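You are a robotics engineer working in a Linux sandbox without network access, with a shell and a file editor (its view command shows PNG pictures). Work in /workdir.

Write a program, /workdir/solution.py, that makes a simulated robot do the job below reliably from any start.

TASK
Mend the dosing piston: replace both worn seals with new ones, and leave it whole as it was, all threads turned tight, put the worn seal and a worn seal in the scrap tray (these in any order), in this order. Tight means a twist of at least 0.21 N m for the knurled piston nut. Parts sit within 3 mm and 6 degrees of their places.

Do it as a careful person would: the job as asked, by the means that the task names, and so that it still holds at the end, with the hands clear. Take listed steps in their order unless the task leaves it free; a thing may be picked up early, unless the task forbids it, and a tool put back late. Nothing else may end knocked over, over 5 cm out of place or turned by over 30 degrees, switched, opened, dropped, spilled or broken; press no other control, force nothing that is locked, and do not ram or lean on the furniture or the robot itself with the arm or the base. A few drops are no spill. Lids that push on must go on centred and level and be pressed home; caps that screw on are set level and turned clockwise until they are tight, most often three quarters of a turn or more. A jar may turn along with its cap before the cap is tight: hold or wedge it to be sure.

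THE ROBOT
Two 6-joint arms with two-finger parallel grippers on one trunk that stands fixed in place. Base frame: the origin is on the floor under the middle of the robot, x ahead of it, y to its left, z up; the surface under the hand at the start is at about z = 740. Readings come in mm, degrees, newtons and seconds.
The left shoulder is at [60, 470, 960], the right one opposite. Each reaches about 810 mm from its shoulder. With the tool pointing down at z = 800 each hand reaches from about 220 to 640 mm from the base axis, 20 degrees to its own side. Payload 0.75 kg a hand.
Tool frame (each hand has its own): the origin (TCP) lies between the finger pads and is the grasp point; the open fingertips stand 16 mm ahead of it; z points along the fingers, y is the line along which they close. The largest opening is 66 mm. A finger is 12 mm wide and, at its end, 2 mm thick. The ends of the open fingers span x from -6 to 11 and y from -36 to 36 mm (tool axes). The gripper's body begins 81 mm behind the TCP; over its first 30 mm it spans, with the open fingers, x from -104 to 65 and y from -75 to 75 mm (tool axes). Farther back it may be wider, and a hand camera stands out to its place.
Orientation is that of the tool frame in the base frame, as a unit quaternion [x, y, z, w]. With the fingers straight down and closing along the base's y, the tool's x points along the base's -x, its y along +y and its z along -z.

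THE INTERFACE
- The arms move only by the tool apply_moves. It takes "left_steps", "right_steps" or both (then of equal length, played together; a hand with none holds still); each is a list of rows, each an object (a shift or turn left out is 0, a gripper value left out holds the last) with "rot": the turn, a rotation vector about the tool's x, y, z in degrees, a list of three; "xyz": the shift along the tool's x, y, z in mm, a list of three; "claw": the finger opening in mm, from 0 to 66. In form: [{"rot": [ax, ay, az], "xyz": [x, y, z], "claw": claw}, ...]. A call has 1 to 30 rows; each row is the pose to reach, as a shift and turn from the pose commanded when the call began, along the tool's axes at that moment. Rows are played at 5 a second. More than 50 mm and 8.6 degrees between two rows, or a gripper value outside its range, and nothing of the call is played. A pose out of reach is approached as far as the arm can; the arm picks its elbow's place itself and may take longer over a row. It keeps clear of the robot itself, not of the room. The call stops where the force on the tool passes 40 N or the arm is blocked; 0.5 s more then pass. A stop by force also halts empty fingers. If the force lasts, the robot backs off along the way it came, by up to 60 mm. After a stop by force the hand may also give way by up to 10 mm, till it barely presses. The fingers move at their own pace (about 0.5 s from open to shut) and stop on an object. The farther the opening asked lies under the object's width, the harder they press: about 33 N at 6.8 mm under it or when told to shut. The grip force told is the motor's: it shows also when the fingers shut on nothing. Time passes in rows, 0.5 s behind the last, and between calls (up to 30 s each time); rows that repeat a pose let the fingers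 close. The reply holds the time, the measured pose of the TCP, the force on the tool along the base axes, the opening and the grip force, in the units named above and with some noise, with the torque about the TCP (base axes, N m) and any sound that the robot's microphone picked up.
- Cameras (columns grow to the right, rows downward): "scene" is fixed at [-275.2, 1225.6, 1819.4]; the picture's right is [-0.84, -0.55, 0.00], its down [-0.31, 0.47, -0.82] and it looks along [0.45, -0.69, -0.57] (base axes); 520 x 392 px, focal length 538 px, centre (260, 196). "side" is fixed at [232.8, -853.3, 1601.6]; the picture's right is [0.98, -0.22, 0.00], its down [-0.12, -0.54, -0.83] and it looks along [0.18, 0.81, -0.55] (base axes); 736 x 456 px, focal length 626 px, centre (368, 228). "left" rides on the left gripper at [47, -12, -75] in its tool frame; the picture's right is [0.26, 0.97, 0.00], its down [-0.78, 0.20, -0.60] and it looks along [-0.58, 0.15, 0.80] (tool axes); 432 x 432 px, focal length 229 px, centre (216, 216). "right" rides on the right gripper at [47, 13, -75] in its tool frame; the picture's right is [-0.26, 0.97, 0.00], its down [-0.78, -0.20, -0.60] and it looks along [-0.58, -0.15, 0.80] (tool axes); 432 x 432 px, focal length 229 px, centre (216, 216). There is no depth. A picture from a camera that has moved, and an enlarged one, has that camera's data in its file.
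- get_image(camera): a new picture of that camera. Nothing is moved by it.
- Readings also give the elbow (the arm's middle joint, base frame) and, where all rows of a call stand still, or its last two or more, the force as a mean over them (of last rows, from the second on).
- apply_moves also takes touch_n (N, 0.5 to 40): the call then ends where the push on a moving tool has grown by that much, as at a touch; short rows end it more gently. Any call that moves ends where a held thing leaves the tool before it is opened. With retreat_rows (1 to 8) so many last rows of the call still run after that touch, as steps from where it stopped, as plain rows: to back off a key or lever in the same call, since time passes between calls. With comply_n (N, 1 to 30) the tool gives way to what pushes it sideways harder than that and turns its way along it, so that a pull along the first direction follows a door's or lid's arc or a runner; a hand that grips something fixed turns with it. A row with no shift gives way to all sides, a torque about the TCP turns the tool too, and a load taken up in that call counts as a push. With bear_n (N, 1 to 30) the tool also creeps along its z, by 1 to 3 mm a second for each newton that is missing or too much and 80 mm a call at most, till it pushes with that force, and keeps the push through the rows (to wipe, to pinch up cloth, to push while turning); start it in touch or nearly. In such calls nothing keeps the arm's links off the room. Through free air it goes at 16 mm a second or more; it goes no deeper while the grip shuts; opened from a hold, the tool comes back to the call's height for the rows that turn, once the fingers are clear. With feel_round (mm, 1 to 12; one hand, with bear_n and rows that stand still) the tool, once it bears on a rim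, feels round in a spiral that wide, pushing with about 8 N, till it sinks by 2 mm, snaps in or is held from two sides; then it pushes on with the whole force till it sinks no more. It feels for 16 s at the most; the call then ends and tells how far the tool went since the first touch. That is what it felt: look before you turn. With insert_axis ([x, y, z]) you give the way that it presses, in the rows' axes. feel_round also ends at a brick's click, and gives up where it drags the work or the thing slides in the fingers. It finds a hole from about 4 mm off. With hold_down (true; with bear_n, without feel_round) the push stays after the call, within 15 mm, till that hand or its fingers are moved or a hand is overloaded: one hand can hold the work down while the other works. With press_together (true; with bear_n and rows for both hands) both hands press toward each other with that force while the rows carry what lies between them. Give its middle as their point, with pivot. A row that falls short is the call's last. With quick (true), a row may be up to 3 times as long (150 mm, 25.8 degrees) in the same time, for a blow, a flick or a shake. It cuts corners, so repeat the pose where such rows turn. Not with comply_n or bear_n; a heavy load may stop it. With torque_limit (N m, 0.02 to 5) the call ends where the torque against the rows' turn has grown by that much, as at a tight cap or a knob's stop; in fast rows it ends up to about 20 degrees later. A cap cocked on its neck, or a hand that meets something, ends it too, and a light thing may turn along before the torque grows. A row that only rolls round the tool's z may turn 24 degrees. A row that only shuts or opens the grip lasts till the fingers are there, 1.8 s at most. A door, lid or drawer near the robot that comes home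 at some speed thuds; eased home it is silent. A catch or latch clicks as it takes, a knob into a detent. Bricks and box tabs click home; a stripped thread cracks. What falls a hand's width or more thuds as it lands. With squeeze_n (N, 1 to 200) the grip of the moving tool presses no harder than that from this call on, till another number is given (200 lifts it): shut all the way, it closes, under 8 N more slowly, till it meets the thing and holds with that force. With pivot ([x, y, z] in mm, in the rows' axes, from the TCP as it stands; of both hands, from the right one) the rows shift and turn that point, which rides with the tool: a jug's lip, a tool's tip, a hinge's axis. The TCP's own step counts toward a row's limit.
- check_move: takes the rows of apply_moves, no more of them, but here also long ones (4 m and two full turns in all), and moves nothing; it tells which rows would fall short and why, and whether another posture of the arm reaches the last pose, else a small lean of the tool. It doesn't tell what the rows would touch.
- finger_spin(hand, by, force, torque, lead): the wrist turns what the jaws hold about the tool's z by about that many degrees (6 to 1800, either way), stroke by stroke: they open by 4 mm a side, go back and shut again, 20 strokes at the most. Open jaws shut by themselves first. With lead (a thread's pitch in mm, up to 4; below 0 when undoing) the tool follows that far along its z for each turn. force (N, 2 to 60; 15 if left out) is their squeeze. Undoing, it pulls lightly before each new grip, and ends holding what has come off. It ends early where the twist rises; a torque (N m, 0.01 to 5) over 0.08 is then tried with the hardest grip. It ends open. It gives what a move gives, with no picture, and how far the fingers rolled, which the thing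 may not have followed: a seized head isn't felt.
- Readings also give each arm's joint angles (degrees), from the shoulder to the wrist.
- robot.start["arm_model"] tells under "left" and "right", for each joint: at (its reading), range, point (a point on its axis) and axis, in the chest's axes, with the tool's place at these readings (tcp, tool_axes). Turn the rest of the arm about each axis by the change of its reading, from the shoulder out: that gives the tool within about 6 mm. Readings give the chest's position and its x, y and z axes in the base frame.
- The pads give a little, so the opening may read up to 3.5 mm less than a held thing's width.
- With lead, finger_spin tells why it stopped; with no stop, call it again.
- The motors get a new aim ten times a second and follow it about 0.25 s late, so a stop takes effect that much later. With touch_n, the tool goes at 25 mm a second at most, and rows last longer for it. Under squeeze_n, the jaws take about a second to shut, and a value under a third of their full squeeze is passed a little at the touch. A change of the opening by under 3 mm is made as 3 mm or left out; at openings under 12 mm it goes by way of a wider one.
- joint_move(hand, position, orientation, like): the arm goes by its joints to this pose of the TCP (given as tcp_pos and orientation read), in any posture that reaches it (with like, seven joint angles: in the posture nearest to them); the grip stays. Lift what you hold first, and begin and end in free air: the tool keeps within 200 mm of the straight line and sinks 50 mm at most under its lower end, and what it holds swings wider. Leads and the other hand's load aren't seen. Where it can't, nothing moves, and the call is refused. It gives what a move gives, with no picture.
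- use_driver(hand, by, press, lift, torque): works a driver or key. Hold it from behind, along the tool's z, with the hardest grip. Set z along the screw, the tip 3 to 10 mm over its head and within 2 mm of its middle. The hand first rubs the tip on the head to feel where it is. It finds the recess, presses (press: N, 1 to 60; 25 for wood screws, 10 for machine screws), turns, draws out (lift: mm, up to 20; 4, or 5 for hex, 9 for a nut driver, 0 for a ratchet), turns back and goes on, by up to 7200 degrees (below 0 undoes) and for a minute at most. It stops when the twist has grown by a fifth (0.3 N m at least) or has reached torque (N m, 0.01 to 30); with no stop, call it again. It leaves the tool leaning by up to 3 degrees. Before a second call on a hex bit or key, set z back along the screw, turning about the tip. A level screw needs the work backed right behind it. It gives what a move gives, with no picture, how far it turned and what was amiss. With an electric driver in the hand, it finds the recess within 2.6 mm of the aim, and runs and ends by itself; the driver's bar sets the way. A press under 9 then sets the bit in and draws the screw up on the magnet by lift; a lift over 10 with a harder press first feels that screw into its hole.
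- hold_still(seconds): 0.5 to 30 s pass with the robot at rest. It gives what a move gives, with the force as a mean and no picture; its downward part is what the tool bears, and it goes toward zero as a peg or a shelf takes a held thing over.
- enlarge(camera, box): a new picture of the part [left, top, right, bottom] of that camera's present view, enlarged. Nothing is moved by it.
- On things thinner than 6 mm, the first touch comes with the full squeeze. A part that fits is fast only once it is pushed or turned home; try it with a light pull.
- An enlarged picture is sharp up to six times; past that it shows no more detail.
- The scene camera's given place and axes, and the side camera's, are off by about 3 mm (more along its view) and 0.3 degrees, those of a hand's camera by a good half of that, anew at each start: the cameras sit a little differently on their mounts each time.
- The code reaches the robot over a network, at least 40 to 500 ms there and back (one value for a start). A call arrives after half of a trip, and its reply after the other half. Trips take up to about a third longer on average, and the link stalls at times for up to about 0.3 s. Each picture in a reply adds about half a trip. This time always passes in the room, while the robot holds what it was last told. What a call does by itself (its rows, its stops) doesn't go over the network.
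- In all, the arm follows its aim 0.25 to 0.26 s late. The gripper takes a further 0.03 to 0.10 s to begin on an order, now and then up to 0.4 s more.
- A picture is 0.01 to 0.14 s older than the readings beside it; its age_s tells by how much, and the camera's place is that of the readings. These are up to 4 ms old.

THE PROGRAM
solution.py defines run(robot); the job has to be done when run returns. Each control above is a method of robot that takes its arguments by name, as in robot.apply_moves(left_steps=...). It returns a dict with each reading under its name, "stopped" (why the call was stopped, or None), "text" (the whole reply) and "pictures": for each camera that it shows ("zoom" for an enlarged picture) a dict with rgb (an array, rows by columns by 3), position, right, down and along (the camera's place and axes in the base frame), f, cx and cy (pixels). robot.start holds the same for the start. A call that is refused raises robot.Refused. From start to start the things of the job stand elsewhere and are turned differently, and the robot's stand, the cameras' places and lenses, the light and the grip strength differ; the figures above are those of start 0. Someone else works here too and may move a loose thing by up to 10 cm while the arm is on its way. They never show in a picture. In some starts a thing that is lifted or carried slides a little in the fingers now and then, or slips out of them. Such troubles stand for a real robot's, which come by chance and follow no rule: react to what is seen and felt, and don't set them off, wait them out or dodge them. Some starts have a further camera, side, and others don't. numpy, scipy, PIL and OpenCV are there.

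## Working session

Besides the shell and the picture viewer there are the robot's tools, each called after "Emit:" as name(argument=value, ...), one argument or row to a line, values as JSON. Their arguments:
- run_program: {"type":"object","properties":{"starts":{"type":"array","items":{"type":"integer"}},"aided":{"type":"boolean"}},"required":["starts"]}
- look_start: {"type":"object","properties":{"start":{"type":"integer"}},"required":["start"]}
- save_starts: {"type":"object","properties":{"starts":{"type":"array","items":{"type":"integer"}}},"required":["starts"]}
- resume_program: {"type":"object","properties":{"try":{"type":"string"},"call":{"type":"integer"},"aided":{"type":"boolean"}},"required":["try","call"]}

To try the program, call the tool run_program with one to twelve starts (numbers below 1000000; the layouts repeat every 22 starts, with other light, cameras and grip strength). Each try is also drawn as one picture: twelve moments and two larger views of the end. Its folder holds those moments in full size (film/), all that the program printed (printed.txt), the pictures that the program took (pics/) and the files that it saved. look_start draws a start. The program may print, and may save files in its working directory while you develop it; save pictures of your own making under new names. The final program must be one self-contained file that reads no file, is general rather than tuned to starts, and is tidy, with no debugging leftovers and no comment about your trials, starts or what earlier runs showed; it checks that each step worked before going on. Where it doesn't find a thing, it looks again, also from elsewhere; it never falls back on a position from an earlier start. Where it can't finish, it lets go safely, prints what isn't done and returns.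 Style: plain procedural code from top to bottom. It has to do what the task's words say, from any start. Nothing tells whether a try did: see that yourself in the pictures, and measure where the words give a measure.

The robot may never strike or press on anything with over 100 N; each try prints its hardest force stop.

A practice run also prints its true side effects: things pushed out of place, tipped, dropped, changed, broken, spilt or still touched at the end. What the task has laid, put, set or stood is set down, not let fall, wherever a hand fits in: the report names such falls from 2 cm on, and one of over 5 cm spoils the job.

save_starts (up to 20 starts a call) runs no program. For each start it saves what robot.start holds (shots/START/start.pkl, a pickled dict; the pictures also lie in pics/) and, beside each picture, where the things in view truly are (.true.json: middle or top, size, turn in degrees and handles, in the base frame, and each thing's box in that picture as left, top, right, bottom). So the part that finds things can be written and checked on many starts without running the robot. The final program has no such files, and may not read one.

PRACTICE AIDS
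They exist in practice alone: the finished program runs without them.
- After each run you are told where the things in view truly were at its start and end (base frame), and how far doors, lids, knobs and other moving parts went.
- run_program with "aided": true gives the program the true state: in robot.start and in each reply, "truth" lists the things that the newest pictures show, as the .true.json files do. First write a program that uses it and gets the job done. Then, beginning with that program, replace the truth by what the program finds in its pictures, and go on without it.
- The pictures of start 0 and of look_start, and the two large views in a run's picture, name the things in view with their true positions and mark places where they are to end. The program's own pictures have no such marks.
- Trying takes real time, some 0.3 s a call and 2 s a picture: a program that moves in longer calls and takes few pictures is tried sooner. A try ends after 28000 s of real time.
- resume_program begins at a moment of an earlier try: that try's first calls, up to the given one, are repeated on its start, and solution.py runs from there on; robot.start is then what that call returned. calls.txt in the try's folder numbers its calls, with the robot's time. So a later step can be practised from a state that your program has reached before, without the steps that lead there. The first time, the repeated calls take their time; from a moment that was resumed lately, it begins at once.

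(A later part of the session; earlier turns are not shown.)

```bash
cd /workdir; ls; wc -l src/*; cat b1.sh build.sh; cat src/a_base.py
```

```text
an1.py
an10.py
an11.py
an12.py
an13.py
an14.py
an15.py
an16.py
an17.py
an18.py
an19.py
an2.py
an20.py
an21.py
an22.py
an23.py
an24.py
an25.py
an3.py
an4.py
an5.py
an6.py
an7.py
an8.py
an9.py
b1.sh
bak
build.sh
calls.py
dbg.py
ed.py
exp
fits.py
grid.py
kin.py
lay.pkl
mont.py
p1.py
p2.py
p3.py
p4.py
p5.py
pics
plot.py
resume.txt
runs
shots
solution.py
src
start0
summ.sh
sv.py
sv2.py
tools_list.py
tools_reach.py
tune.py
v
  280 src/a_base.py
  145 src/b_fit.py
  171 src/c_look.py
  171 src/d_spot.py
  162 src/e_plan.py
  155 src/f_move.py
  401 src/g_task.py
   34 src/z_debug.py
 1519 total
./build.sh src/a_base.py src/b_fit.py src/c_look.py src/d_spot.py src/e_plan.py src/f_move.py src/g_task.py src/z_debug.py
#!/bin/bash
# usage: build.sh files...   (debug build)
cd /workdir; cat "$@" > solution.py; python3 -c "import ast;ast.parse(open('solution.py').read())"
"""Mends the dosing piston.

The nut is undone and the parts are parked on the table, the stack is built up again with the two new seals,
the nut is turned tight and the worn seals are laid in the scrap tray.

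The arms' readings are off by some millimetres and degrees, so every place is measured with the hand's own
camera just before it is used, by fitting the outline of the thing to the picture. Units: mm, degrees, N.
"""
import functools

import cv2
import numpy as np
from scipy.spatial.transform import Rotation

UP = np.array([0., 0., 1.])
TABLE = 740.

# The arms. Joints: waist, shoulder, elbow, forearm roll, wrist pitch, wrist roll.
SHOULDER = {'left': np.array([60., 470., 960.]), 'right': np.array([60., -470., 960.])}
UPPER_ARM, FOREARM, HAND, BEND = 305.9, 299.9, 199.9, 11.24
JOINT_MIN = np.array([-120, -60, 34, -100, 12, -171])
JOINT_MAX = np.array([120, 69, 160, 100, 122, 171])
FRICTION = np.array([.28, .75, .45, .1, .1, .28])       # how far a moving joint trails its aim
WIDEST = 66.

S = {}      # all that is known of the robot and the work


class Trouble(Exception):
    """A step that could not be done."""


# ---------------------------------------------------------------- geometry and kinematics

def turn(vector):
    return Rotation.from_rotvec(vector, degrees=True).as_matrix()


def turn_vector(R):
    return Rotation.from_matrix(R).as_rotvec(degrees=True)


def length(v):
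    return np.linalg.norm(v, axis=-1)


def tilt_to(axis):
    """The shortest turn that takes the vertical to this axis."""
    side = np.cross(UP, axis)
    return turn(side / (length(side) + 1e-12) * np.degrees(np.arctan2(length(side), axis[2])))


def tilt_angle(R):
    return np.degrees(np.arccos(np.clip(R[2, 2], -1, 1)))


def arm_axes(hand, p):
    """Outward, sideways and up, for an arm that reaches toward p."""
    out = p - SHOULDER[hand]
    return turn([0, 0, np.degrees(np.arctan2(out[1], out[0]))])


def upright(hand, p, yaw=0.):
    """Fingers down, turned by yaw from the arm's plane."""
    return arm_axes(hand, p) @ turn([0, 0, yaw]) @ turn([0, 180, 0])


def forward(hand, q):
    swing = turn([0, 0, q[0]])
    upper, fore = swing @ turn([0, q[1] + BEND, 0]), swing @ turn([0, q[1] + q[2], 0])
    R = fore @ Rotation.from_euler('ZYZ', q[3:], degrees=True).as_matrix()
    return SHOULDER[hand] + UPPER_ARM * upper[:, 2] + FOREARM * fore[:, 2] + HAND * R[:, 2], R


def inverse(hand, p, R, margin=0.):
    """The joint angles for a pose of the tool, or None where it is out of reach."""
    wrist = p - HAND * R[:, 2] - SHOULDER[hand]
    cosine = (wrist @ wrist - UPPER_ARM ** 2 - FOREARM ** 2) / (2 * UPPER_ARM * FOREARM)
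    if abs(cosine) >= 1:
        return None
    bend = np.arccos(cosine)
    upper = np.arctan2(length(wrist[:2]), wrist[2]) - np.arctan2(FOREARM * np.sin(bend), UPPER_ARM + FOREARM * cosine)
    swing, upper, bend = np.degrees([np.arctan2(wrist[1], wrist[0]), upper, bend])
    M = (turn([0, 0, swing]) @ turn([0, upper + bend, 0])).T @ R
    q = np.r_[swing, upper - BEND, bend + BEND,
              np.degrees([np.arctan2(M[1, 2], M[0, 2]), np.arccos(np.clip(M[2, 2], -1, 1)), np.arctan2(M[2, 1], -M[2, 0])])]
    room = margin * np.array([1, .3, 1, 1, 1, 1])
    return q if (q >= JOINT_MIN + room).all() and (q <= JOINT_MAX - room).all() else None


def levelling(hand, p):
    """The turn from the tool's orientation as it is read to the true one, as last measured by the camera."""
    axes = arm_axes(hand, p)
    return axes @ S['tilt'][hand] @ axes.T


def posture(hand, p, R, margin=0.):
    return inverse(hand, p - S['shift'][hand], levelling(hand, p).T @ R, margin)


def within_reach(hand, p, R, about=None, margin=1.):
    """This pose, leaning outward about a point no more than it takes to reach it."""
    about, side = p if about is None else about, arm_axes(hand, p)[:, 1]
    for lean in np.arange(0, 60, .5):
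        tried = about + turn(side * -lean) @ (p - about), turn(side * -lean) @ R
        if posture(hand, *tried, margin) is not None:
            return tried
    raise Trouble('a place is out of reach')


def between(hand, q0, q1, fractions):
    """Joint angles along the way from one posture to another, with the tool on a straight line."""
    p0, p1 = forward(hand, q0)[0], forward(hand, q1)[0]
    path = []
    for t in fractions:
        plain = q0 + t * (q1 - q0)
        q = inverse(hand, p0 + t * (p1 - p0), forward(hand, plain)[1])
        path.append(plain if q is None or abs(q[5] - plain[5]) > 90 else q)
    return path


def sag(q):
    """How far the arm's weight pulls each joint off its aim."""
    upper, fore, hand = np.sin(np.radians([q[1] + BEND, q[1] + q[2], q[1] + q[2] + q[4]])) * [UPPER_ARM, FOREARM, HAND]
    return np.array([0, (upper + .8 * fore + .2 * hand) / 360, (fore + .3 * hand) / 460, 0, hand / 670, 0])


# ---------------------------------------------------------------- moving

def call(control, **arguments):
    try:
        reply = getattr(S['robot'], control)(**arguments)
    except S['robot'].Refused as refusal:
        raise Trouble('a call was refused (%s)' % refusal)
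    record(control, arguments, reply)  #D
    if 'clock' in reply:
        S['reading'] = reply
    return reply


def joint_signs(hand):
    side = -1 if hand == 'left' else 1
    return np.array([side, 1, 1, side, 1, side])


def joints(hand):
    return np.delete(S['reading'][hand + '_joint angles'], 2) * joint_signs(hand)


def tool(hand):
    reading = S['reading']
    return np.array(reading[hand + '_tcp_pos'], float), Rotation.from_quat(reading[hand + '_orientation']).as_matrix()


def pose(hand):
    """The tool's pose as it is read, corrected by what the camera has measured."""
    p, R = tool(hand)
    return p + S['shift'][hand], levelling(hand, p) @ R


def opening(hand):
    return S['reading'][hand + '_gripper_width']


def jump(hand, q):
    """Goes to a posture through free air. After it, the motors' aim is known exactly."""
    aim = q - sag(q)
    p, R = forward(hand, aim)
    call('joint_move', hand=hand, position=p.tolist(), orientation=Rotation.from_matrix(R).as_quat().tolist(),
         like=np.insert(aim * joint_signs(hand), 2, 0).tolist())
    S['aim'][hand], S['adrift'][hand] = aim, False


def send(hand, rows, aim, claw, options):
    """Plays rows that end at this aim. Tells whether all of them were played."""
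    if claw is not None:
        rows = [dict(row, claw=float(claw)) for row in rows]
    reply = call('apply_moves', **{hand + '_steps': rows}, **options)
    whole = not reply['stopped'] and 'out of reach' not in reply['text']
    if whole:
        S['aim'][hand] = aim
    else:
        note('STOPPED', reply['stopped'], [t for t in reply['text'].split('\n') if 'out of reach' in t])  #D
        S['aim'][hand], S['adrift'][hand] = joints(hand) - sag(aim) * .6, True
    if S['held'] and opening(hand) < S['held']['width'] - 8:
        kind, S['held'] = S['held']['kind'], None
        raise Trouble('the %s slipped out of the fingers' % kind)
    return whole


def play(hand, aims, claw=None, **options):
    """Plays a list of joint aims as rows."""
    steps, aims = zip([S['aim'][hand]] + aims, aims), []
    for q0, q1 in steps:
        (p0, R0), (p1, R1) = forward(hand, q0), forward(hand, q1)
        aims += list(np.linspace(q0, q1, int(max(length(p1 - p0) / 46, length(turn_vector(R0.T @ R1)) / 8.2)) + 2)[1:])
    for first in range(0, len(aims), 30):
        p0, R0 = forward(hand, S['aim'][hand])
        some = aims[first:first + 30]
        rows = [{'xyz': ((p - p0) @ R0).tolist(), 'rot': turn_vector(R0.T @ R).tolist()} for p, R in (forward(hand, q) for q in some)]
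        if not send(hand, rows, some[-1], claw, options):
            return False
    return True


def roll(hand, angle, claw=None, step=23.5, **options):
    """Rolls the wrist alone to this joint angle."""
    by = angle - S['aim'][hand][5]
    rows = [{'rot': [0, 0, a]} for a in np.linspace(0, by, int(abs(by) / step) + 2)[1:].tolist()]
    return send(hand, rows, np.r_[S['aim'][hand][:5], angle], claw, options)


def learn_bias(hand, heading, trust=1.):
    """After a move through free air: notes how far each motor's aim is off, by the joints that have moved and those that stuck."""
    q, slack, bias = joints(hand), .8 * FRICTION, S['bias'][hand]
    lead = S['aim'][hand] - q + sag(q)
    S['bias'][hand] = bias + trust * (np.where(heading, lead - heading * slack, np.clip(bias, lead - slack, lead + slack)) - bias)


def glide(hand, p, R, claw=None, last=1.5, fastest=32.):
    """Moves the tool along a straight line, slowing down toward its end, with sag and friction allowed for."""
    q0, q1 = joints(hand), posture(hand, p, R)
    if q1 is None:
        raise Trouble('a pose is out of reach')
    way = max(length(p - pose(hand)[0]), 4.5 * length(q1[3:] - q0[3:]), 4.5 * length(turn_vector(R @ pose(hand)[1].T)), .1)
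    left, step = [0.], last
    while left[-1] + step < way * .97:
        left.append(left[-1] + step)
        step = min(fastest, 2 * step)
    aims, heading, mark = [], np.zeros(6), q0
    for q in between(hand, q0, q1, 1 - np.array(left[::-1]) / way):
        moved = np.abs(q - mark) > .08
        heading, mark = np.where(moved, np.sign(q - mark), heading), np.where(moved, q, mark)
        aims.append(q - sag(q) + heading * FRICTION)
    done = play(hand, aims, claw)
    S['bias'][hand] = np.zeros(6)
    if length(pose(hand)[0] - p) < 5:
        learn_bias(hand, heading)
    note_move(hand, p, q1, heading, last)  #D
    return done


def nudge_aim(hand, shift, lift=0.):
    """The aim for a shift of a few millimetres. The wrist, which hardly sticks, makes the level part; the shoulder makes any rise."""
    q, step, used = joints(hand), np.zeros(6), [3, 4, 1][:len(shift)]
    rates = np.array([forward(hand, q + .1 * unit)[0] - forward(hand, q)[0] for unit in np.eye(6)[used]]) * 10
    step[used] = np.linalg.solve(rates.T[:len(shift)], shift)
    aim = q + step - sag(q) + S['bias'][hand] + np.tanh(step / .05) * .8 * FRICTION
    aim[1] += lift and lift / rates[2, 2]
    return aim


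def settle(hand, p, within, within_height):
    """Trims the tool's place, and tells whether it is about there."""
    for attempt in range(14):
        miss, q, ease = p - pose(hand)[0], joints(hand), 1 + max(0, attempt - 5) / 8
        level, high = length(miss[:2]) < within * ease, abs(miss[2]) < within_height * ease
        if level and high:
            break
        play(hand, [nudge_aim(hand, miss[:2] if high else miss)])
        learn_bias(hand, np.sign(joints(hand) - q) * (np.abs(joints(hand) - q) > .15), .5)
    note('   settled', attempt, pose(hand)[0] - p)  #D
    return length(pose(hand)[0] - p) < 2 + within_height


def creep(hand, by):
    """Moves the tool straight up or down with a light force, a little more where it sticks. Tells how far it went."""
    z, gone, way = pose(hand)[0][2], 0., np.sign(by)
    for extra in (0, 2, 4):
        if (by - gone) * way > 2.5:
            play(hand, [nudge_aim(hand, UP * (by - gone) * share, extra * way) for share in (.1, .4, .7, 1)])
            gone = pose(hand)[0][2] - z
            note('   crept', by, gone)  #D
    return gone


def relax(hand, claw=None, rows=1, **options):
    """Takes all push out of the arm where it stands."""
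    q = joints(hand)
    return play(hand, [q - sag(q)] * rows, claw, **options)
```

```bash
cd /workdir; cat src/g_task.py
```

```text
# ---------------------------------------------------------------- taking and leaving parts

def grasp(hand, kind, grip, p):
    """Brings the open fingers to p, shuts them, gently if the part is soft, and checks by their opening that they hold it."""
    if not settle(hand, p, .9, 1.8 if kind == 'nut' else 1.3):
        raise Trouble('the fingers do not get round the ' + kind)
    soft = 'seal' in kind and p[2] < S['piston'][2] - FLANGE / 2
    outer, bore, _ = PARTS[kind]
    relax(hand, 0, 9 if soft else 4, squeeze_n=5 if soft else 200)
    note('  shut', kind, opening(hand), S['reading'][hand + '_finger_force'], pose(hand)[0] - p)  #D
    if not -7 < opening(hand) - (outer - bore + 4 if by_wall(grip) else 2 * outer) < 1.5:
        raise Trouble('the fingers did not shut on the ' + kind)
    S['held'] = {'kind': kind, 'grip': grip, 'width': opening(hand)}


def release(hand, width):
    S['held'] = None
    relax(hand)
    relax(hand, width, 2)


def pick_up(part, grips):
    """Takes a part from the table with one of these grips. It is measured twice on the way down."""
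    kind = part['kind']
    for _ in range(3):
        planned, way = part['place'], taking_way(kind, part['place'], grips)
        note_way('pick', kind, way)  #D
        if way['cost'] == np.inf:
            raise Trouble('there is no way to take the ' + kind)
        hand = way['hand']
        take_turn(hand)
        travel(hand, *holding_pose(hand, planned + UP * HOVER, way['grip'], way['yaw']), wide_for(kind, way['grip'], planned))
        see_part(hand, part, 22)
        if length((part['place'] - planned)[:2]) < max(5, way['room'] - 8):
            break
    glide(hand, *holding_pose(hand, part['place'] + UP * 16, way['grip'], way['yaw']), last=3)
    see_part(hand, part, 5)
    p, R = holding_pose(hand, part['place'], way['grip'], way['yaw'])
    glide(hand, p + UP, R)
    grasp(hand, kind, way['grip'], p)
    S['loose'] = [other for other in S['loose'] if other is not part]
    return hand


def fetch(kind, parts):
    """Takes the one of these parts that is hardest to get at. If no grip that suits its next use reaches it, it is moved first."""
    if not parts:
        raise Trouble('the %s is not found' % kind)
    grips, any_grips = next_grips(kind), all_grips(kind)
    cost, part = max(((taking_way(kind, part['place'], grips)['cost'], part) for part in parts), key=lambda pair: pair[0])
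    if cost > 150 and taking_way(kind, part['place'], any_grips)['cost'] + 80 < cost:
        park(pick_up(part, any_grips))
        part = S['loose'][-1]
    return pick_up(part, grips)


def look_past(hand, place, yaw):
    """Goes to where the camera sees a place past the held part."""
    R = upright(hand, place, yaw)
    travel(hand, *within_reach(hand, np.r_[place[:2], CRUISE] - R[:, 0] * 30, R, place))


def set_down(hand, place, yaw):
    """Lowers the held part till it stands at this place, and lets go."""
    held = S['held']
    p, R = holding_pose(hand, place, held['grip'], yaw)
    glide(hand, *within_reach(hand, p + UP * 30, R), last=3)
    for depth in (5, 10, 15):
        glide(hand, p - UP * depth, R, last=2, fastest=8)
        height = pose(hand)[0][2] - p[2]
        note('  down', pose(hand)[0] - p)  #D
        if height > 2.5 - depth:
            break
    if not -12.5 < height < 8:
        S['shunned'].append(place)
        raise Trouble('the %s does not come to stand' % held['kind'])
    p, R = pose(hand)
    S['loose'].append({'kind': held['kind'], 'place': p + R @ held['grip'][0]})
    release(hand, wide_for(held['kind'], held['grip'], place))


def park(hand):
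    """Sets the held part down on a free spot of the table."""
    held = S['held']
    rise(hand)
    way = parking_way(hand, held['kind'], held['grip'], next_grips(held['kind']))
    note_way('park', held['kind'], way)  #D
    if way['cost'] == np.inf:
        raise Trouble('there is no free spot on the table')
    look_past(hand, way['place'], way['yaw'])
    picture = without_held(hand, look(hand, way['place'], 90))
    near = grid_points(way['place'], 50, CELL, way['place'][2]).reshape(-1, 3)
    near = near[length(near - way['place']) < 50]
    note('  spot', [ring_scores(picture, kind, near).max().round(2) for kind in {part['kind'] for part in S['loose']}])  #D
    if any(ring_scores(picture, kind, near).max() > .62 for kind in {part['kind'] for part in S['loose']}):
        raise Trouble('a part lies on the spot that was free')
    travel(hand, *holding_pose(hand, way['place'] + UP * HOVER, held['grip'], way['yaw']))
    set_down(hand, way['place'], way['yaw'])


# ---------------------------------------------------------------- the nut

def nut_pose(hand, place, angle):
    """The pose for a grip on the nut with the wrist at this angle."""
    return within_reach(hand, *holding_pose(hand, place, grip_for('nut'), -angle), place + UP * 8)


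def twist(hand):
    return -np.array(S['reading'][hand + '_ft_torque']) @ tool(hand)[1][:, 2]


def grip_nut(hand, angle):
    """Rolls the open hand to this angle, measures the nut's height, centres on it and shuts."""
    roll(hand, angle, 42)
    seat = S['piston'] + UP * SEATS[4]
    guess = seat + UP * S['gap']
    place, _, quality = fit(look(hand, guess + UP * 12, 30), part_shape('nut'), guess, np.eye(3), [4, 4, 4, 2, 2, 0])
    note('  nut', place - seat, quality, pose(hand)[0] - seat, np.degrees(pose(hand)[1][:2, 2]))  #D
    if quality < GOOD:
        raise Trouble('the nut is not seen')
    S['gap'] = place[2] - seat[2]
    p, R = nut_pose(hand, place, angle)
    if length(R[:, 2] - pose(hand)[1][:, 2]) > .03:
        glide(hand, p, R)
    grasp(hand, 'nut', grip_for('nut'), p)


def reach_nut(hand, angle):
    see_piston(hand)
    p, R = nut_pose(hand, S['piston'] + UP * (SEATS[4] + S['gap']), angle)
    glide(hand, *within_reach(hand, np.r_[p[:2], pose(hand)[0][2]], R), last=8)
    glide(hand, p, R, 50)


def undo_nut(hand):
    """Turns the nut off stroke by stroke, and ends holding it."""
    reach_nut(hand, STROKE)
    for _ in range(14):
        grip_nut(hand, STROKE)
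        roll(hand, -STROKE)
        note('  undone', joints(hand)[5], twist(hand), opening(hand))  #D
        S['gap'] += PITCH * STROKE / 180
        if S['gap'] > 6.5 and creep(hand, 10) > FREE:
            S['count'], S['gap'] = 4, 0.
            return
        release(hand, 42)
    raise Trouble('the nut does not come off')


def start_nut(hand):
    """Gives the nut its first turn on the thread, and tells whether it then holds against a light pull."""
    roll(hand, STROKE)
    note('  started', twist(hand))  #D
    if creep(hand, 10) > FREE:
        glide(hand, pose(hand)[0] + UP * 8, pose(hand)[1])
        return False
    p, R = pose(hand)
    S['count'], S['gap'] = 5, (p + R @ S['held']['grip'][0] - S['piston'])[2] - SEATS[4]
    release(hand, 42)
    return True


def turn_home(hand, drag, before):
    """One stroke on the nut, in steps that shrink as it comes home. Gives the greatest twist that the wrist's motor felt."""
    angle, most = -STROKE, 0.
    grip_nut(hand, angle)
    while angle < STROKE and most < TIGHT:
        angle = min(STROKE, angle + (2 * STROKE if S['gap'] > 2.5 else 46 if max(most, before) < .12 else 15))
        roll(hand, angle)
        felt = twist(hand) - drag
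        note('  turn', angle, joints(hand)[5], felt, opening(hand))  #D
        if felt < most - .1:
            break
        most = max(most, felt)
    release(hand, 42)
    S['gap'] -= PITCH * (angle + STROKE) / 360
    return most


def tighten(hand):
    reach_nut(hand, -STROKE)
    roll(hand, -STROKE - 10)
    roll(hand, -STROKE)
    drag, most = twist(hand), 0.
    note('  drag', drag)  #D
    for _ in range(14):
        before, most = most, turn_home(hand, drag, most)
        if most >= TIGHT or min(most, before) >= TIGHT_ENOUGH:
            if S['gap'] > 1.5:
                raise Trouble('the nut is stuck before it is home')
            S['gap'], S['tight'] = 0., True
            print('The nut is tight with %.2f N m.' % most)
            return
    raise Trouble('the nut does not get tight')


# ---------------------------------------------------------------- the stack

def take_off(hand):
    """Lifts the top part off the piston."""
    see_piston(hand)
    kind, seat = WORN_STACK[S['count'] - 1], SEATS[S['count'] - 1]
    grip = min(piston_grips(kind)[hand], key=lean_of)
    p, R = holding_pose(hand, S['piston'] + UP * seat, grip, 0)
    glide(hand, p + UP, R, WIDEST)
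    grasp(hand, kind, grip, p)
    p = pose(hand)[0] + UP * (STUD + 5 - seat)
    glide(hand, *within_reach(hand, p, R, margin=0), last=5, fastest=6)
    if pose(hand)[0][2] < p[2] - 5:
        raise Trouble('the %s does not come off' % kind)
    S['count'] -= 1


def line_up(hand):
    """Measures the held part and the spindle in one picture from the side, then holds the part level over the spindle."""
    held, point, S['tilt'][hand] = S['held'], S['piston'] + UP * 35, S['piston_tilt']
    meant, R = held['grip'], holding_pose(hand, point, held['grip'], 0)[1]
    travel(hand, *within_reach(hand, point - R @ [37, 0, 64], R, point))
    picture = measure_held(hand, look(hand, point + (pose(hand)[0] - point) * .5, 60))
    place = measure(hand, picture, piston_shape(S['count']), S['piston'], 8, 3)
    if place is None:
        raise Trouble('the piston is not seen as it should be')
    if held['kind'] == 'nut' and (length(held['grip'][1] - meant[1]) > .1 or length((held['grip'][0] - meant[0])[:2]) > 3):
        raise Trouble('the nut lies askew in the fingers')
    S['piston'] = place
    glide(hand, *entry_pose(hand, STUD + 12), last=5)


def entry_pose(hand, height):
    place = S['piston'] + UP * height
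    return within_reach(hand, *holding_pose(hand, place, S['held']['grip'], 0), place)


def spindle_masked(picture, base):
    """The picture with what stands of the spindle over this height masked."""
    spindle = [(12, SLEEVE)] * (base < SLEEVE) + [(4.9, base), (4.9, STUD)]
    return masked(picture, np.vstack([circle(*c)[:, :3] for c in spindle]) + S['piston']) if base < STUD else picture


def see_through(hand, height):
    """Measures the held part just over the spindle, and the piston past it and through its bore."""
    held, picture = S['held'], look(hand, S['piston'] + UP * (height + 4), 42)
    measure_held(hand, spindle_masked(picture, height + 4 + PARTS[held['kind']][2]))
    (p, R), (outer, bore, thick), shape = pose(hand), PARTS[held['kind']], piston_shape(S['count'])
    centre, tilt = p + R @ held['grip'][0], tilt_to(R @ held['grip'][1])
    points, eye = (shape['edges'][:, :3] + S['piston'] - centre) @ tilt, (picture['position'] - centre) @ tilt
    shape['edges'] = shape['edges'][~hidden(points, eye, {'rings': [(outer + 1.2, bore - .6, 0, thick)]})]
    place, _, quality = fit(picture, shape, S['piston'], np.eye(3), [3.5, 3.5, 1.5, 1, 1, 0])
    note('  through', place - S['piston'], turn_vector(_)[:2], quality)  #D
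    if quality > GOOD:
        S['piston'] = np.r_[(place + _ @ (UP * height))[:2], S['piston'][2]]


def put_on(hand):
    """Puts the held part on the piston. Before each try, its bore and the spindle are measured from close by."""
    kind = S['held']['kind']
    height, depth = (SLEEVE, 5.2) if PARTS[kind][1] > 10 else (STUD, 1 if kind == 'nut' else 4)
    line_up(hand)
    for offset in ([0, 0], [0, 0], [1.2, 0], [-.6, 1], [-.6, -1]):
        glide(hand, *entry_pose(hand, height + 4), fastest=32 if kind == 'nut' else 8)
        see_through(hand, height)
        p, R = entry_pose(hand, height)
        if length(turn_vector(R @ pose(hand)[1].T)) > 2.5:
            glide(hand, p + UP * 4, R)
        settle(hand, p + np.r_[offset, 4], .5, 3.)
        creep(hand, p[2] - max(depth, 3) - 3.5 - pose(hand)[0][2])
        note('  entered', pose(hand)[0] - p)  #D
        if pose(hand)[0][2] > p[2] - depth:
            glide(hand, p + UP * 11, R, last=5)
        elif kind != 'nut':
            return push_home(hand, R)
        elif start_nut(hand):
            return
    raise Trouble('the %s does not go onto the spindle' % kind)


def push_home(hand, R):
    """Slides the held part down the spindle till it is stopped, checks that this is at its seat, and lets go."""
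    held, seat = S['held'], S['piston'] + UP * SEATS[S['count']]
    for depth in (0, 6):
        glide(hand, np.r_[pose(hand)[0][:2], (seat - R @ held['grip'][0])[2] - depth], R, last=2, fastest=5)
    measure_held(hand, spindle_masked(look(hand, seat + UP * 8, 42), SEATS[S['count'] + 1]))
    p, R = pose(hand)
    miss = p + R @ held['grip'][0] - seat
    note('  seated', miss, S['reading'][hand + '_contact_force'])  #D
    if miss[2] > 3 or length(miss[:2]) > 5:
        raise Trouble('the %s does not go home' % held['kind'])
    release(hand, WIDEST)
    S['count'] += 1


def strip_piston():
    hand = S['worker']
    while not S['stripped']:
        checkpoint('strip %d' % S['count'])  #D
        if S['count'] == 0:
            see_piston(hand, recount=True)
            S['stripped'] = S['count'] == 0
        else:
            (undo_nut if S['count'] == 5 else take_off)(hand)
            park(hand)


def build_piston():
    while S['count'] < 5:
        checkpoint('build %d' % S['count'])  #D
        kind, count = NEW_STACK[S['count']], S['count']
        hand = fetch(kind, [part for part in S['loose'] if part['kind'] == kind])
        put_on(hand)
        see_piston(hand, recount=True)
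        if S['count'] != count + 1:
            raise Trouble('the %s is not seen on the piston' % kind)
    if not S['tight']:
        checkpoint('tighten')  #D
        tighten(S['worker'])


# ---------------------------------------------------------------- the tray, and the whole job

def unscrapped():
    return [part for part in S['loose'] if part['kind'] == 'worn seal' and not in_tray(part['place'])]


def see_tray(hand):
    """Measures the tray's rim, seen past the held part."""
    centre, axes = S['tray']
    place, turned, quality = fit(without_held(hand, look(hand)), tray_shape(), centre, axes, [14, 14, 3, .5, .5, 6])
    note('  tray rim', place - centre, turn_vector(turned @ axes.T), quality)  #D
    if quality < GOOD:
        raise Trouble('the tray is not where it was')
    S['tray'] = np.r_[place[:2], centre[2]], tilt_to(turned[:, 2]).T @ turned


def scrap_seals():
    while unscrapped():
        checkpoint('scrap')  #D
        hand = fetch('worn seal', unscrapped())
        grip = S['held']['grip']
        rise(hand)
        look_past(hand, S['tray'][0], tray_way(hand, [grip]).get('yaw', 0))
        see_tray(hand)
        way = tray_way(hand, [grip])
        note_way('tray', 'worn seal', way)  #D
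        if way['cost'] == np.inf:
            raise Trouble('there is no way into the tray')
        spot = (way['place'] - S['tray'][0]) @ S['tray'][1]
        travel(hand, *holding_pose(hand, way['place'] + UP * HOVER, grip, way['yaw']))
        see_tray(hand)
        set_down(hand, S['tray'][0] + S['tray'][1] @ spot, way['yaw'])


def undone():
    """What is still to be done, as far as is known."""
    scrapped = [part for part in S['loose'] if part['kind'] == 'worn seal' and in_tray(part['place'])]
    steps = (('taking the worn seals off', S['stripped']), ('building the piston up with new seals', S['stripped'] and S['count'] == 5),
             ('tightening the nut', S['tight']), ('laying both worn seals in the scrap tray', len(scrapped) == 2))
    return [step for step, done in steps if not done]


def let_go():
    """Sets down whatever is still held, and takes the arm away."""
    for step in (back_off, park, withdraw):
        try:
            if S['active'] and (S['held'] or step is not park):
                step(S['active'])
        except Trouble as trouble:
            print('Trouble in letting go: %s.' % trouble)


def run(robot):
    S.update(robot=robot, reading=robot.start, active=None, aligned=set(), held=None, camera={}, aim={},
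             adrift={hand: True for hand in SHOULDER},
             bias={hand: np.zeros(6) for hand in SHOULDER}, tilt={hand: np.eye(3) for hand in SHOULDER}, shift={hand: np.zeros(3) for hand in SHOULDER},
             piston=None, count=5, gap=0., stripped=False, tight=False, tray=None, loose=[], shunned=[])
    for hand in SHOULDER:
        p, R = tool(hand)
        S['camera'][hand], S['aim'][hand] = placed(robot.start['pictures'][hand], -p @ R, R.T), joints(hand)
    skip = resumed(robot)  #D
    for _ in range(ROUNDS):
        try:
            if skip: skip = False  #D
            else:  #D
                pass  #D
                take_stock()  #D
            stop_early()  #D
#F          take_stock()
            if not undone():
                break
            strip_piston()
            build_piston()
            scrap_seals()
        except Trouble as trouble:
            print('Trouble: %s. Taking stock again.' % trouble)
            note('TROUBLE', trouble)  #D
        except Early: break  #D
        except Exception: dump(); raise  #D
    let_go()
    print('Not done: %s.' % ', '.join(undone()) if undone() else 'The piston is mended and the worn seals are in the scrap tray.')
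    dump()  #D
```

```bash
cd /workdir; cat src/f_move.py src/z_debug.py exp/seal.py; cat ed.py; cat resume.txt; cat summ.sh
```

```text
# ---------------------------------------------------------------- getting about and taking stock

def rise(hand, height=CRUISE):
    """Goes straight up."""
    p, R = pose(hand)
    for z in (min(p[2] + 30, height), height):
        if pose(hand)[0][2] < z - 10:
            glide(hand, *within_reach(hand, np.r_[p[:2], z], R), last=12)
    if S['adrift'][hand]:
        jump(hand, joints(hand))


def travel(hand, p, R, claw=None):
    """Goes to a pose by way of the cruising height."""
    rise(hand)
    for goal, last in [(np.r_[p[:2], CRUISE], 12)] * int(p[2] < CRUISE - 30) + [(p, 3)]:
        if not glide(hand, *within_reach(hand, goal, R), claw, last):
            raise Trouble('the arm was stopped on its way')


def withdraw(hand):
    """Takes an arm out of the way."""
    rest = SHOULDER[hand] + [200, 0, 140]
    rise(hand, LOOKOUT)
    travel(hand, rest, upright(hand, rest), WIDEST)


def lookout(hand, target, back=0., sideways=0.):
    """A place high over the target, or as near to that as the arm reaches with its fingers down."""
    out = min(length((target - SHOULDER[hand])[:2]), 510) - back
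    return np.r_[(SHOULDER[hand] + arm_axes(hand, target) @ [out, sideways, 0])[:2], LOOKOUT]


def sight_piston(hand, guess):
    """Finds the piston from two lookouts, whose difference tells the error of the hand's heading. Gives its place or None."""
    stands, sights = [], []
    for back, spread, doubt in ((90, 34, 8), (0, 16, 4)):
        p = lookout(hand, guess, back)
        travel(hand, p, upright(hand, p), WIDEST)
        if hand not in S['aligned']:
            align_camera(hand)
        guess = measure(hand, look(hand, guess + UP * 20, 40 + spread), piston_shape(S['count']), guess, spread, doubt)
        if guess is None:
            return None
        stands.append(pose(hand)[0])
        sights.append(guess - stands[-1])
    heading = np.degrees(np.angle(complex(*(stands[1] - stands[0])[:2]) / complex(*(sights[0] - sights[1])[:2])))
    correction = turn([0, 0, np.clip(heading, -8, 8)])
    S['tilt'][hand] = correction @ S['tilt'][hand]
    note('  heading', hand, heading, stands[1] + correction @ sights[1])  #D
    return stands[1] + correction @ sights[1]


def activate(hand):
    """Only one arm is over the table at a time."""
    for other in SHOULDER:
        if other != hand and S['active'] in (other, None):
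            withdraw(other)
    S['active'] = hand


def take_turn(hand):
    """Lets this hand work. At its first turn it finds its bearings by the piston."""
    activate(hand)
    if hand not in S['aligned']:
        place = sight_piston(hand, S['piston'])
        if place is not None:
            S['shift'][hand] += S['piston'] - place
            note('  shift', hand, S['shift'][hand])  #D


def find_piston():
    """Picks out the piston in the fixed cameras' pictures, or failing that from elsewhere, and makes sure with a hand's camera."""
    fixed = [camera for camera in ('scene', 'side') if camera in S['robot'].start['pictures']]
    pictures = [S['robot'].start['pictures'][camera] for camera in fixed]
    for searcher, y in (('left', 250), ('right', -250), ('left', 0), (None, None)):
        candidates = [candidate for picture in pictures for candidate in piston_candidates(picture)]
        for score, guess in peaks(np.array([c[1] for c in candidates]), np.array([c[0] for c in candidates]), 2, 30):
            hand = min(SHOULDER, key=lambda arm: length(guess - SHOULDER[arm]))
            note('candidate', score, guess, hand)  #D
            activate(hand)
            S['worker'], S['piston'] = hand, sight_piston(hand, guess)
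            if S['piston'] is not None:
                return
        if searcher:
            activate(searcher)
            travel(searcher, np.array([330, y, 1080]), turn([0, 180, 0]), WIDEST)
            pictures = [look(searcher)] + [call('get_image', camera=camera)['pictures'][camera] for camera in fixed]
    raise Trouble('the piston is not found')


def see_piston(hand, recount=False):
    """Measures the piston's place from close above, and counts the parts on it if they are in doubt."""
    S['tilt'][hand] = S.get('piston_tilt', S['tilt'][hand])
    for yaw in (0, 70, -70):
        top = S['piston'] + UP * STUD
        travel(hand, top + UP * 36, upright(hand, top, yaw), WIDEST)
        picture = look(hand, top - UP * 14, 45)
        if recount:
            S['count'], S['gap'] = stack_in(hand, picture)
        place = measure(hand, picture, piston_shape(S['count'], S['gap']), S['piston'], 6)
        if place is not None:
            S['piston'], S['piston_tilt'] = place, S['tilt'][hand]
            return
    raise Trouble('the piston is not seen as it should be')


def loose_kinds():
    """The parts that have to lie somewhere on the table."""
    kinds = WORN_STACK + ['new seal'] * 2
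    for kind in stack()[:S['count']] + ([S['held']['kind']] if S['held'] else []):
        kinds.remove(kind)
    return kinds


def survey(hand):
    """Maps the table round the piston: the leaflet, the tray, the loose parts and the free spots."""
    kinds, pictures = loose_kinds(), []
    for back, sideways in ((0, 0), (70, 120), (70, -120)):
        p = lookout(hand, S['piston'], back, sideways)
        for yaw in (-120, 0, 120):
            travel(hand, p, upright(hand, p, yaw))
            pictures.append(without_held(hand, look(hand)))
        bare, paper = table_cells(pictures)
        S['leaflet'], S['tray'] = leaflet_in(bare, paper), tray_in(pictures) or S['tray']
        if S['tray']:
            S['loose'] = parts_in(pictures, bare, kinds)
            if sum(part['quality'] > .66 for part in S['loose']) == len(kinds):
                break
    if not S['tray']:
        raise Trouble('the scrap tray is not found')
    S['spots'] = free_spots(bare)
    note_survey(pictures, bare, paper)  #D


def back_off(hand):
    """Frees the hand: lets go of what does not come along at a light pull, and goes up."""
    if pose(hand)[0][2] < CRUISE - 10 and not (S['held'] and creep(hand, 10) > FREE):
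        release(hand, WIDEST)
    rise(hand)


def take_stock():
    """Finds out how things stand, at the start and after any trouble. It ends with empty hands."""
    if S['piston'] is None:
        find_piston()
    back_off(S['active'])
    if S['held']:
        survey(S['active'])
        park(S['active'])
    take_turn(S['worker'])
    see_piston(S['worker'], recount=True)
    survey(S['worker'])
import pickle as _pickle, os as _os, time as _time
np.set_printoptions(precision=2, suppress=True, linewidth=220)
LOG, MOVES, FITS, SURVEYS, BASE, T0 = [], [], [], [], [0], _time.time()
OUT = open('log.txt', 'w')
class Early(Exception): pass
def stop_early():
    if _os.path.exists('/workdir/early'): raise Early()
def note(*a):
    print('%4d %6.1f' % (len(LOG) + BASE[0], S['reading']['clock']), *[round(float(x), 2) if isinstance(x, float) else x for x in a], file=OUT, flush=True)
def record(control, arguments, reply):
    pics = {c: dict(p, rgb=cv2.imencode('.png', p['rgb'])[1]) for c, p in reply.get('pictures', {}).items()}
    LOG.append((control, arguments, {a: b for a, b in reply.items() if a != 'pictures'}, pics, {a: b for a, b in S['reading'].items() if a not in ('pictures', 'truth')}))
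    if 'heard' in reply.get('text', ''):
        note('HEARD', [t for t in reply['text'].split('\n') if 'heard' in t])
def note_move(hand, p, q, heading, last):
    MOVES.append((len(LOG), hand, p, q, heading, last, tool(hand)[0], joints(hand), S['aim'][hand], opening(hand)))
def note_way(what, kind, w):
    note(what.upper(), kind, 'none' if w['cost'] == np.inf else '%s %s cost %d lean %d yaw %d room %d' % (w['hand'], w['place'].round(), w['cost'], -np.degrees(np.arcsin(w['grip'][1][0])), w['yaw'], w['room']))
def note_survey(pictures, bare, paper):
    SURVEYS.append(dict(n=len(LOG), pictures=[dict(p, rgb=None, mask=cv2.imencode('.png', p['mask'])[1]) for p in pictures], bare=bare, paper=paper,
                        S=_pickle.loads(_pickle.dumps({k: v for k, v in S.items() if k not in ('robot', 'reading', 'camera')})), kinds=loose_kinds()))
def dump():
    note('END real %.0f s, cpu %.0f s' % (_time.time() - T0, _time.process_time()))
    _pickle.dump(dict(log=LOG, moves=MOVES, fits=FITS, surveys=SURVEYS), open('log.pkl', 'wb'))
def note_fit(picture, shape, guess, guess_R, spread, best):
    FITS.append(dict(n=picture.get('n'), cam={k: v for k, v in picture.items() if k not in ('rgb', 'mask')}, mask=cv2.imencode('.png', picture['mask'])[1] if 'mask' in picture else None, shape={k: (v.astype(np.float32) if k == 'edges' else v) for k, v in shape.items()}, guess=(guess, guess_R, spread), best=best))
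def checkpoint(name):
    note('CHECKPOINT', name)
    _pickle.dump({k: ({a: b for a, b in v.items() if a != 'pictures'} if k == 'reading' else v) for k, v in S.items() if k != 'robot'}, open('cp_%d.pkl' % (len(LOG) + BASE[0]), 'wb'))
def resumed(robot):
    if robot.start['clock'] < 5: return False
    f = open('/workdir/resume.txt').read().split()
    S.update(_pickle.load(open('/workdir/runs/%s/cp_%s.pkl' % tuple(f[:2]), 'rb')), robot=robot); BASE[0] = int(f[1])
    return True
SQUEEZE = [5]
def grasp(hand, kind, grip, p):
    settle(hand, p, .9, 1.3)
    soft = 'seal' in kind and p[2] < S['piston'][2] - FLANGE / 2
    relax(hand, 0, 9 if soft else 4, squeeze_n=SQUEEZE[0] if soft else 200)
    note('  shut', kind, opening(hand), S['reading'][hand + '_finger_force'], pose(hand)[0] - p)
    S['held'] = {'kind': kind, 'grip': grip, 'width': opening(hand)}
def build_piston():
    WORN_STACK[0] = 'new seal'
    for SQUEEZE[0] in (200, 14, 200, 14):
        note('TRIAL', SQUEEZE[0])
        hand = fetch('new seal', [[part for part in S['loose'] if part['kind'] == 'new seal'][-1]])
        try:
            put_on(hand)
        except Trouble as t:
            note('TROUBLE', t); raise Early()
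        take_off(hand); park(hand)
    raise Early()
import re
FILES={'A':'a_base','B':'b_fit','C':'c_look','D':'d_spot','E':'e_plan','F':'f_move','G':'g_task','Z':'z_debug'}
def path(k): return '/workdir/src/%s.py'%FILES[k]
def sub(k,a,b,n=1):
    s=open(path(k)).read(); assert a in s,(k,a); open(path(k),'w').write(s.replace(a,b,n))
def func(k,name,new):
    s=open(path(k)).read(); m=re.search(r'^def %s\(.*?(?=\n\n\n|\n*\Z)'%name,s,re.S|re.M); assert m,name
    new=new.strip('\n')
    s=s[:m.start()]+new+s[m.end():] if new else (s[:m.start()]+s[m.end()+3:] if m.end()+3<len(s) else s[:m.start()-2])
    open(path(k),'w').write(s)
024_start21 171
#!/bin/bash
# one-line-per-event summary of a run
for d in runs/$1_start*; do echo "== $d $(grep END $d/log.txt | cut -c1-50)"; grep -B2 "TROUBLE\|STOPPED\|HEARD" $d/log.txt | grep -v "^--\|leaflet\|  tray [0-9]\|spotted" | sed 's/  */ /g' | cut -c1-125 | head -${2:-20}; done
```

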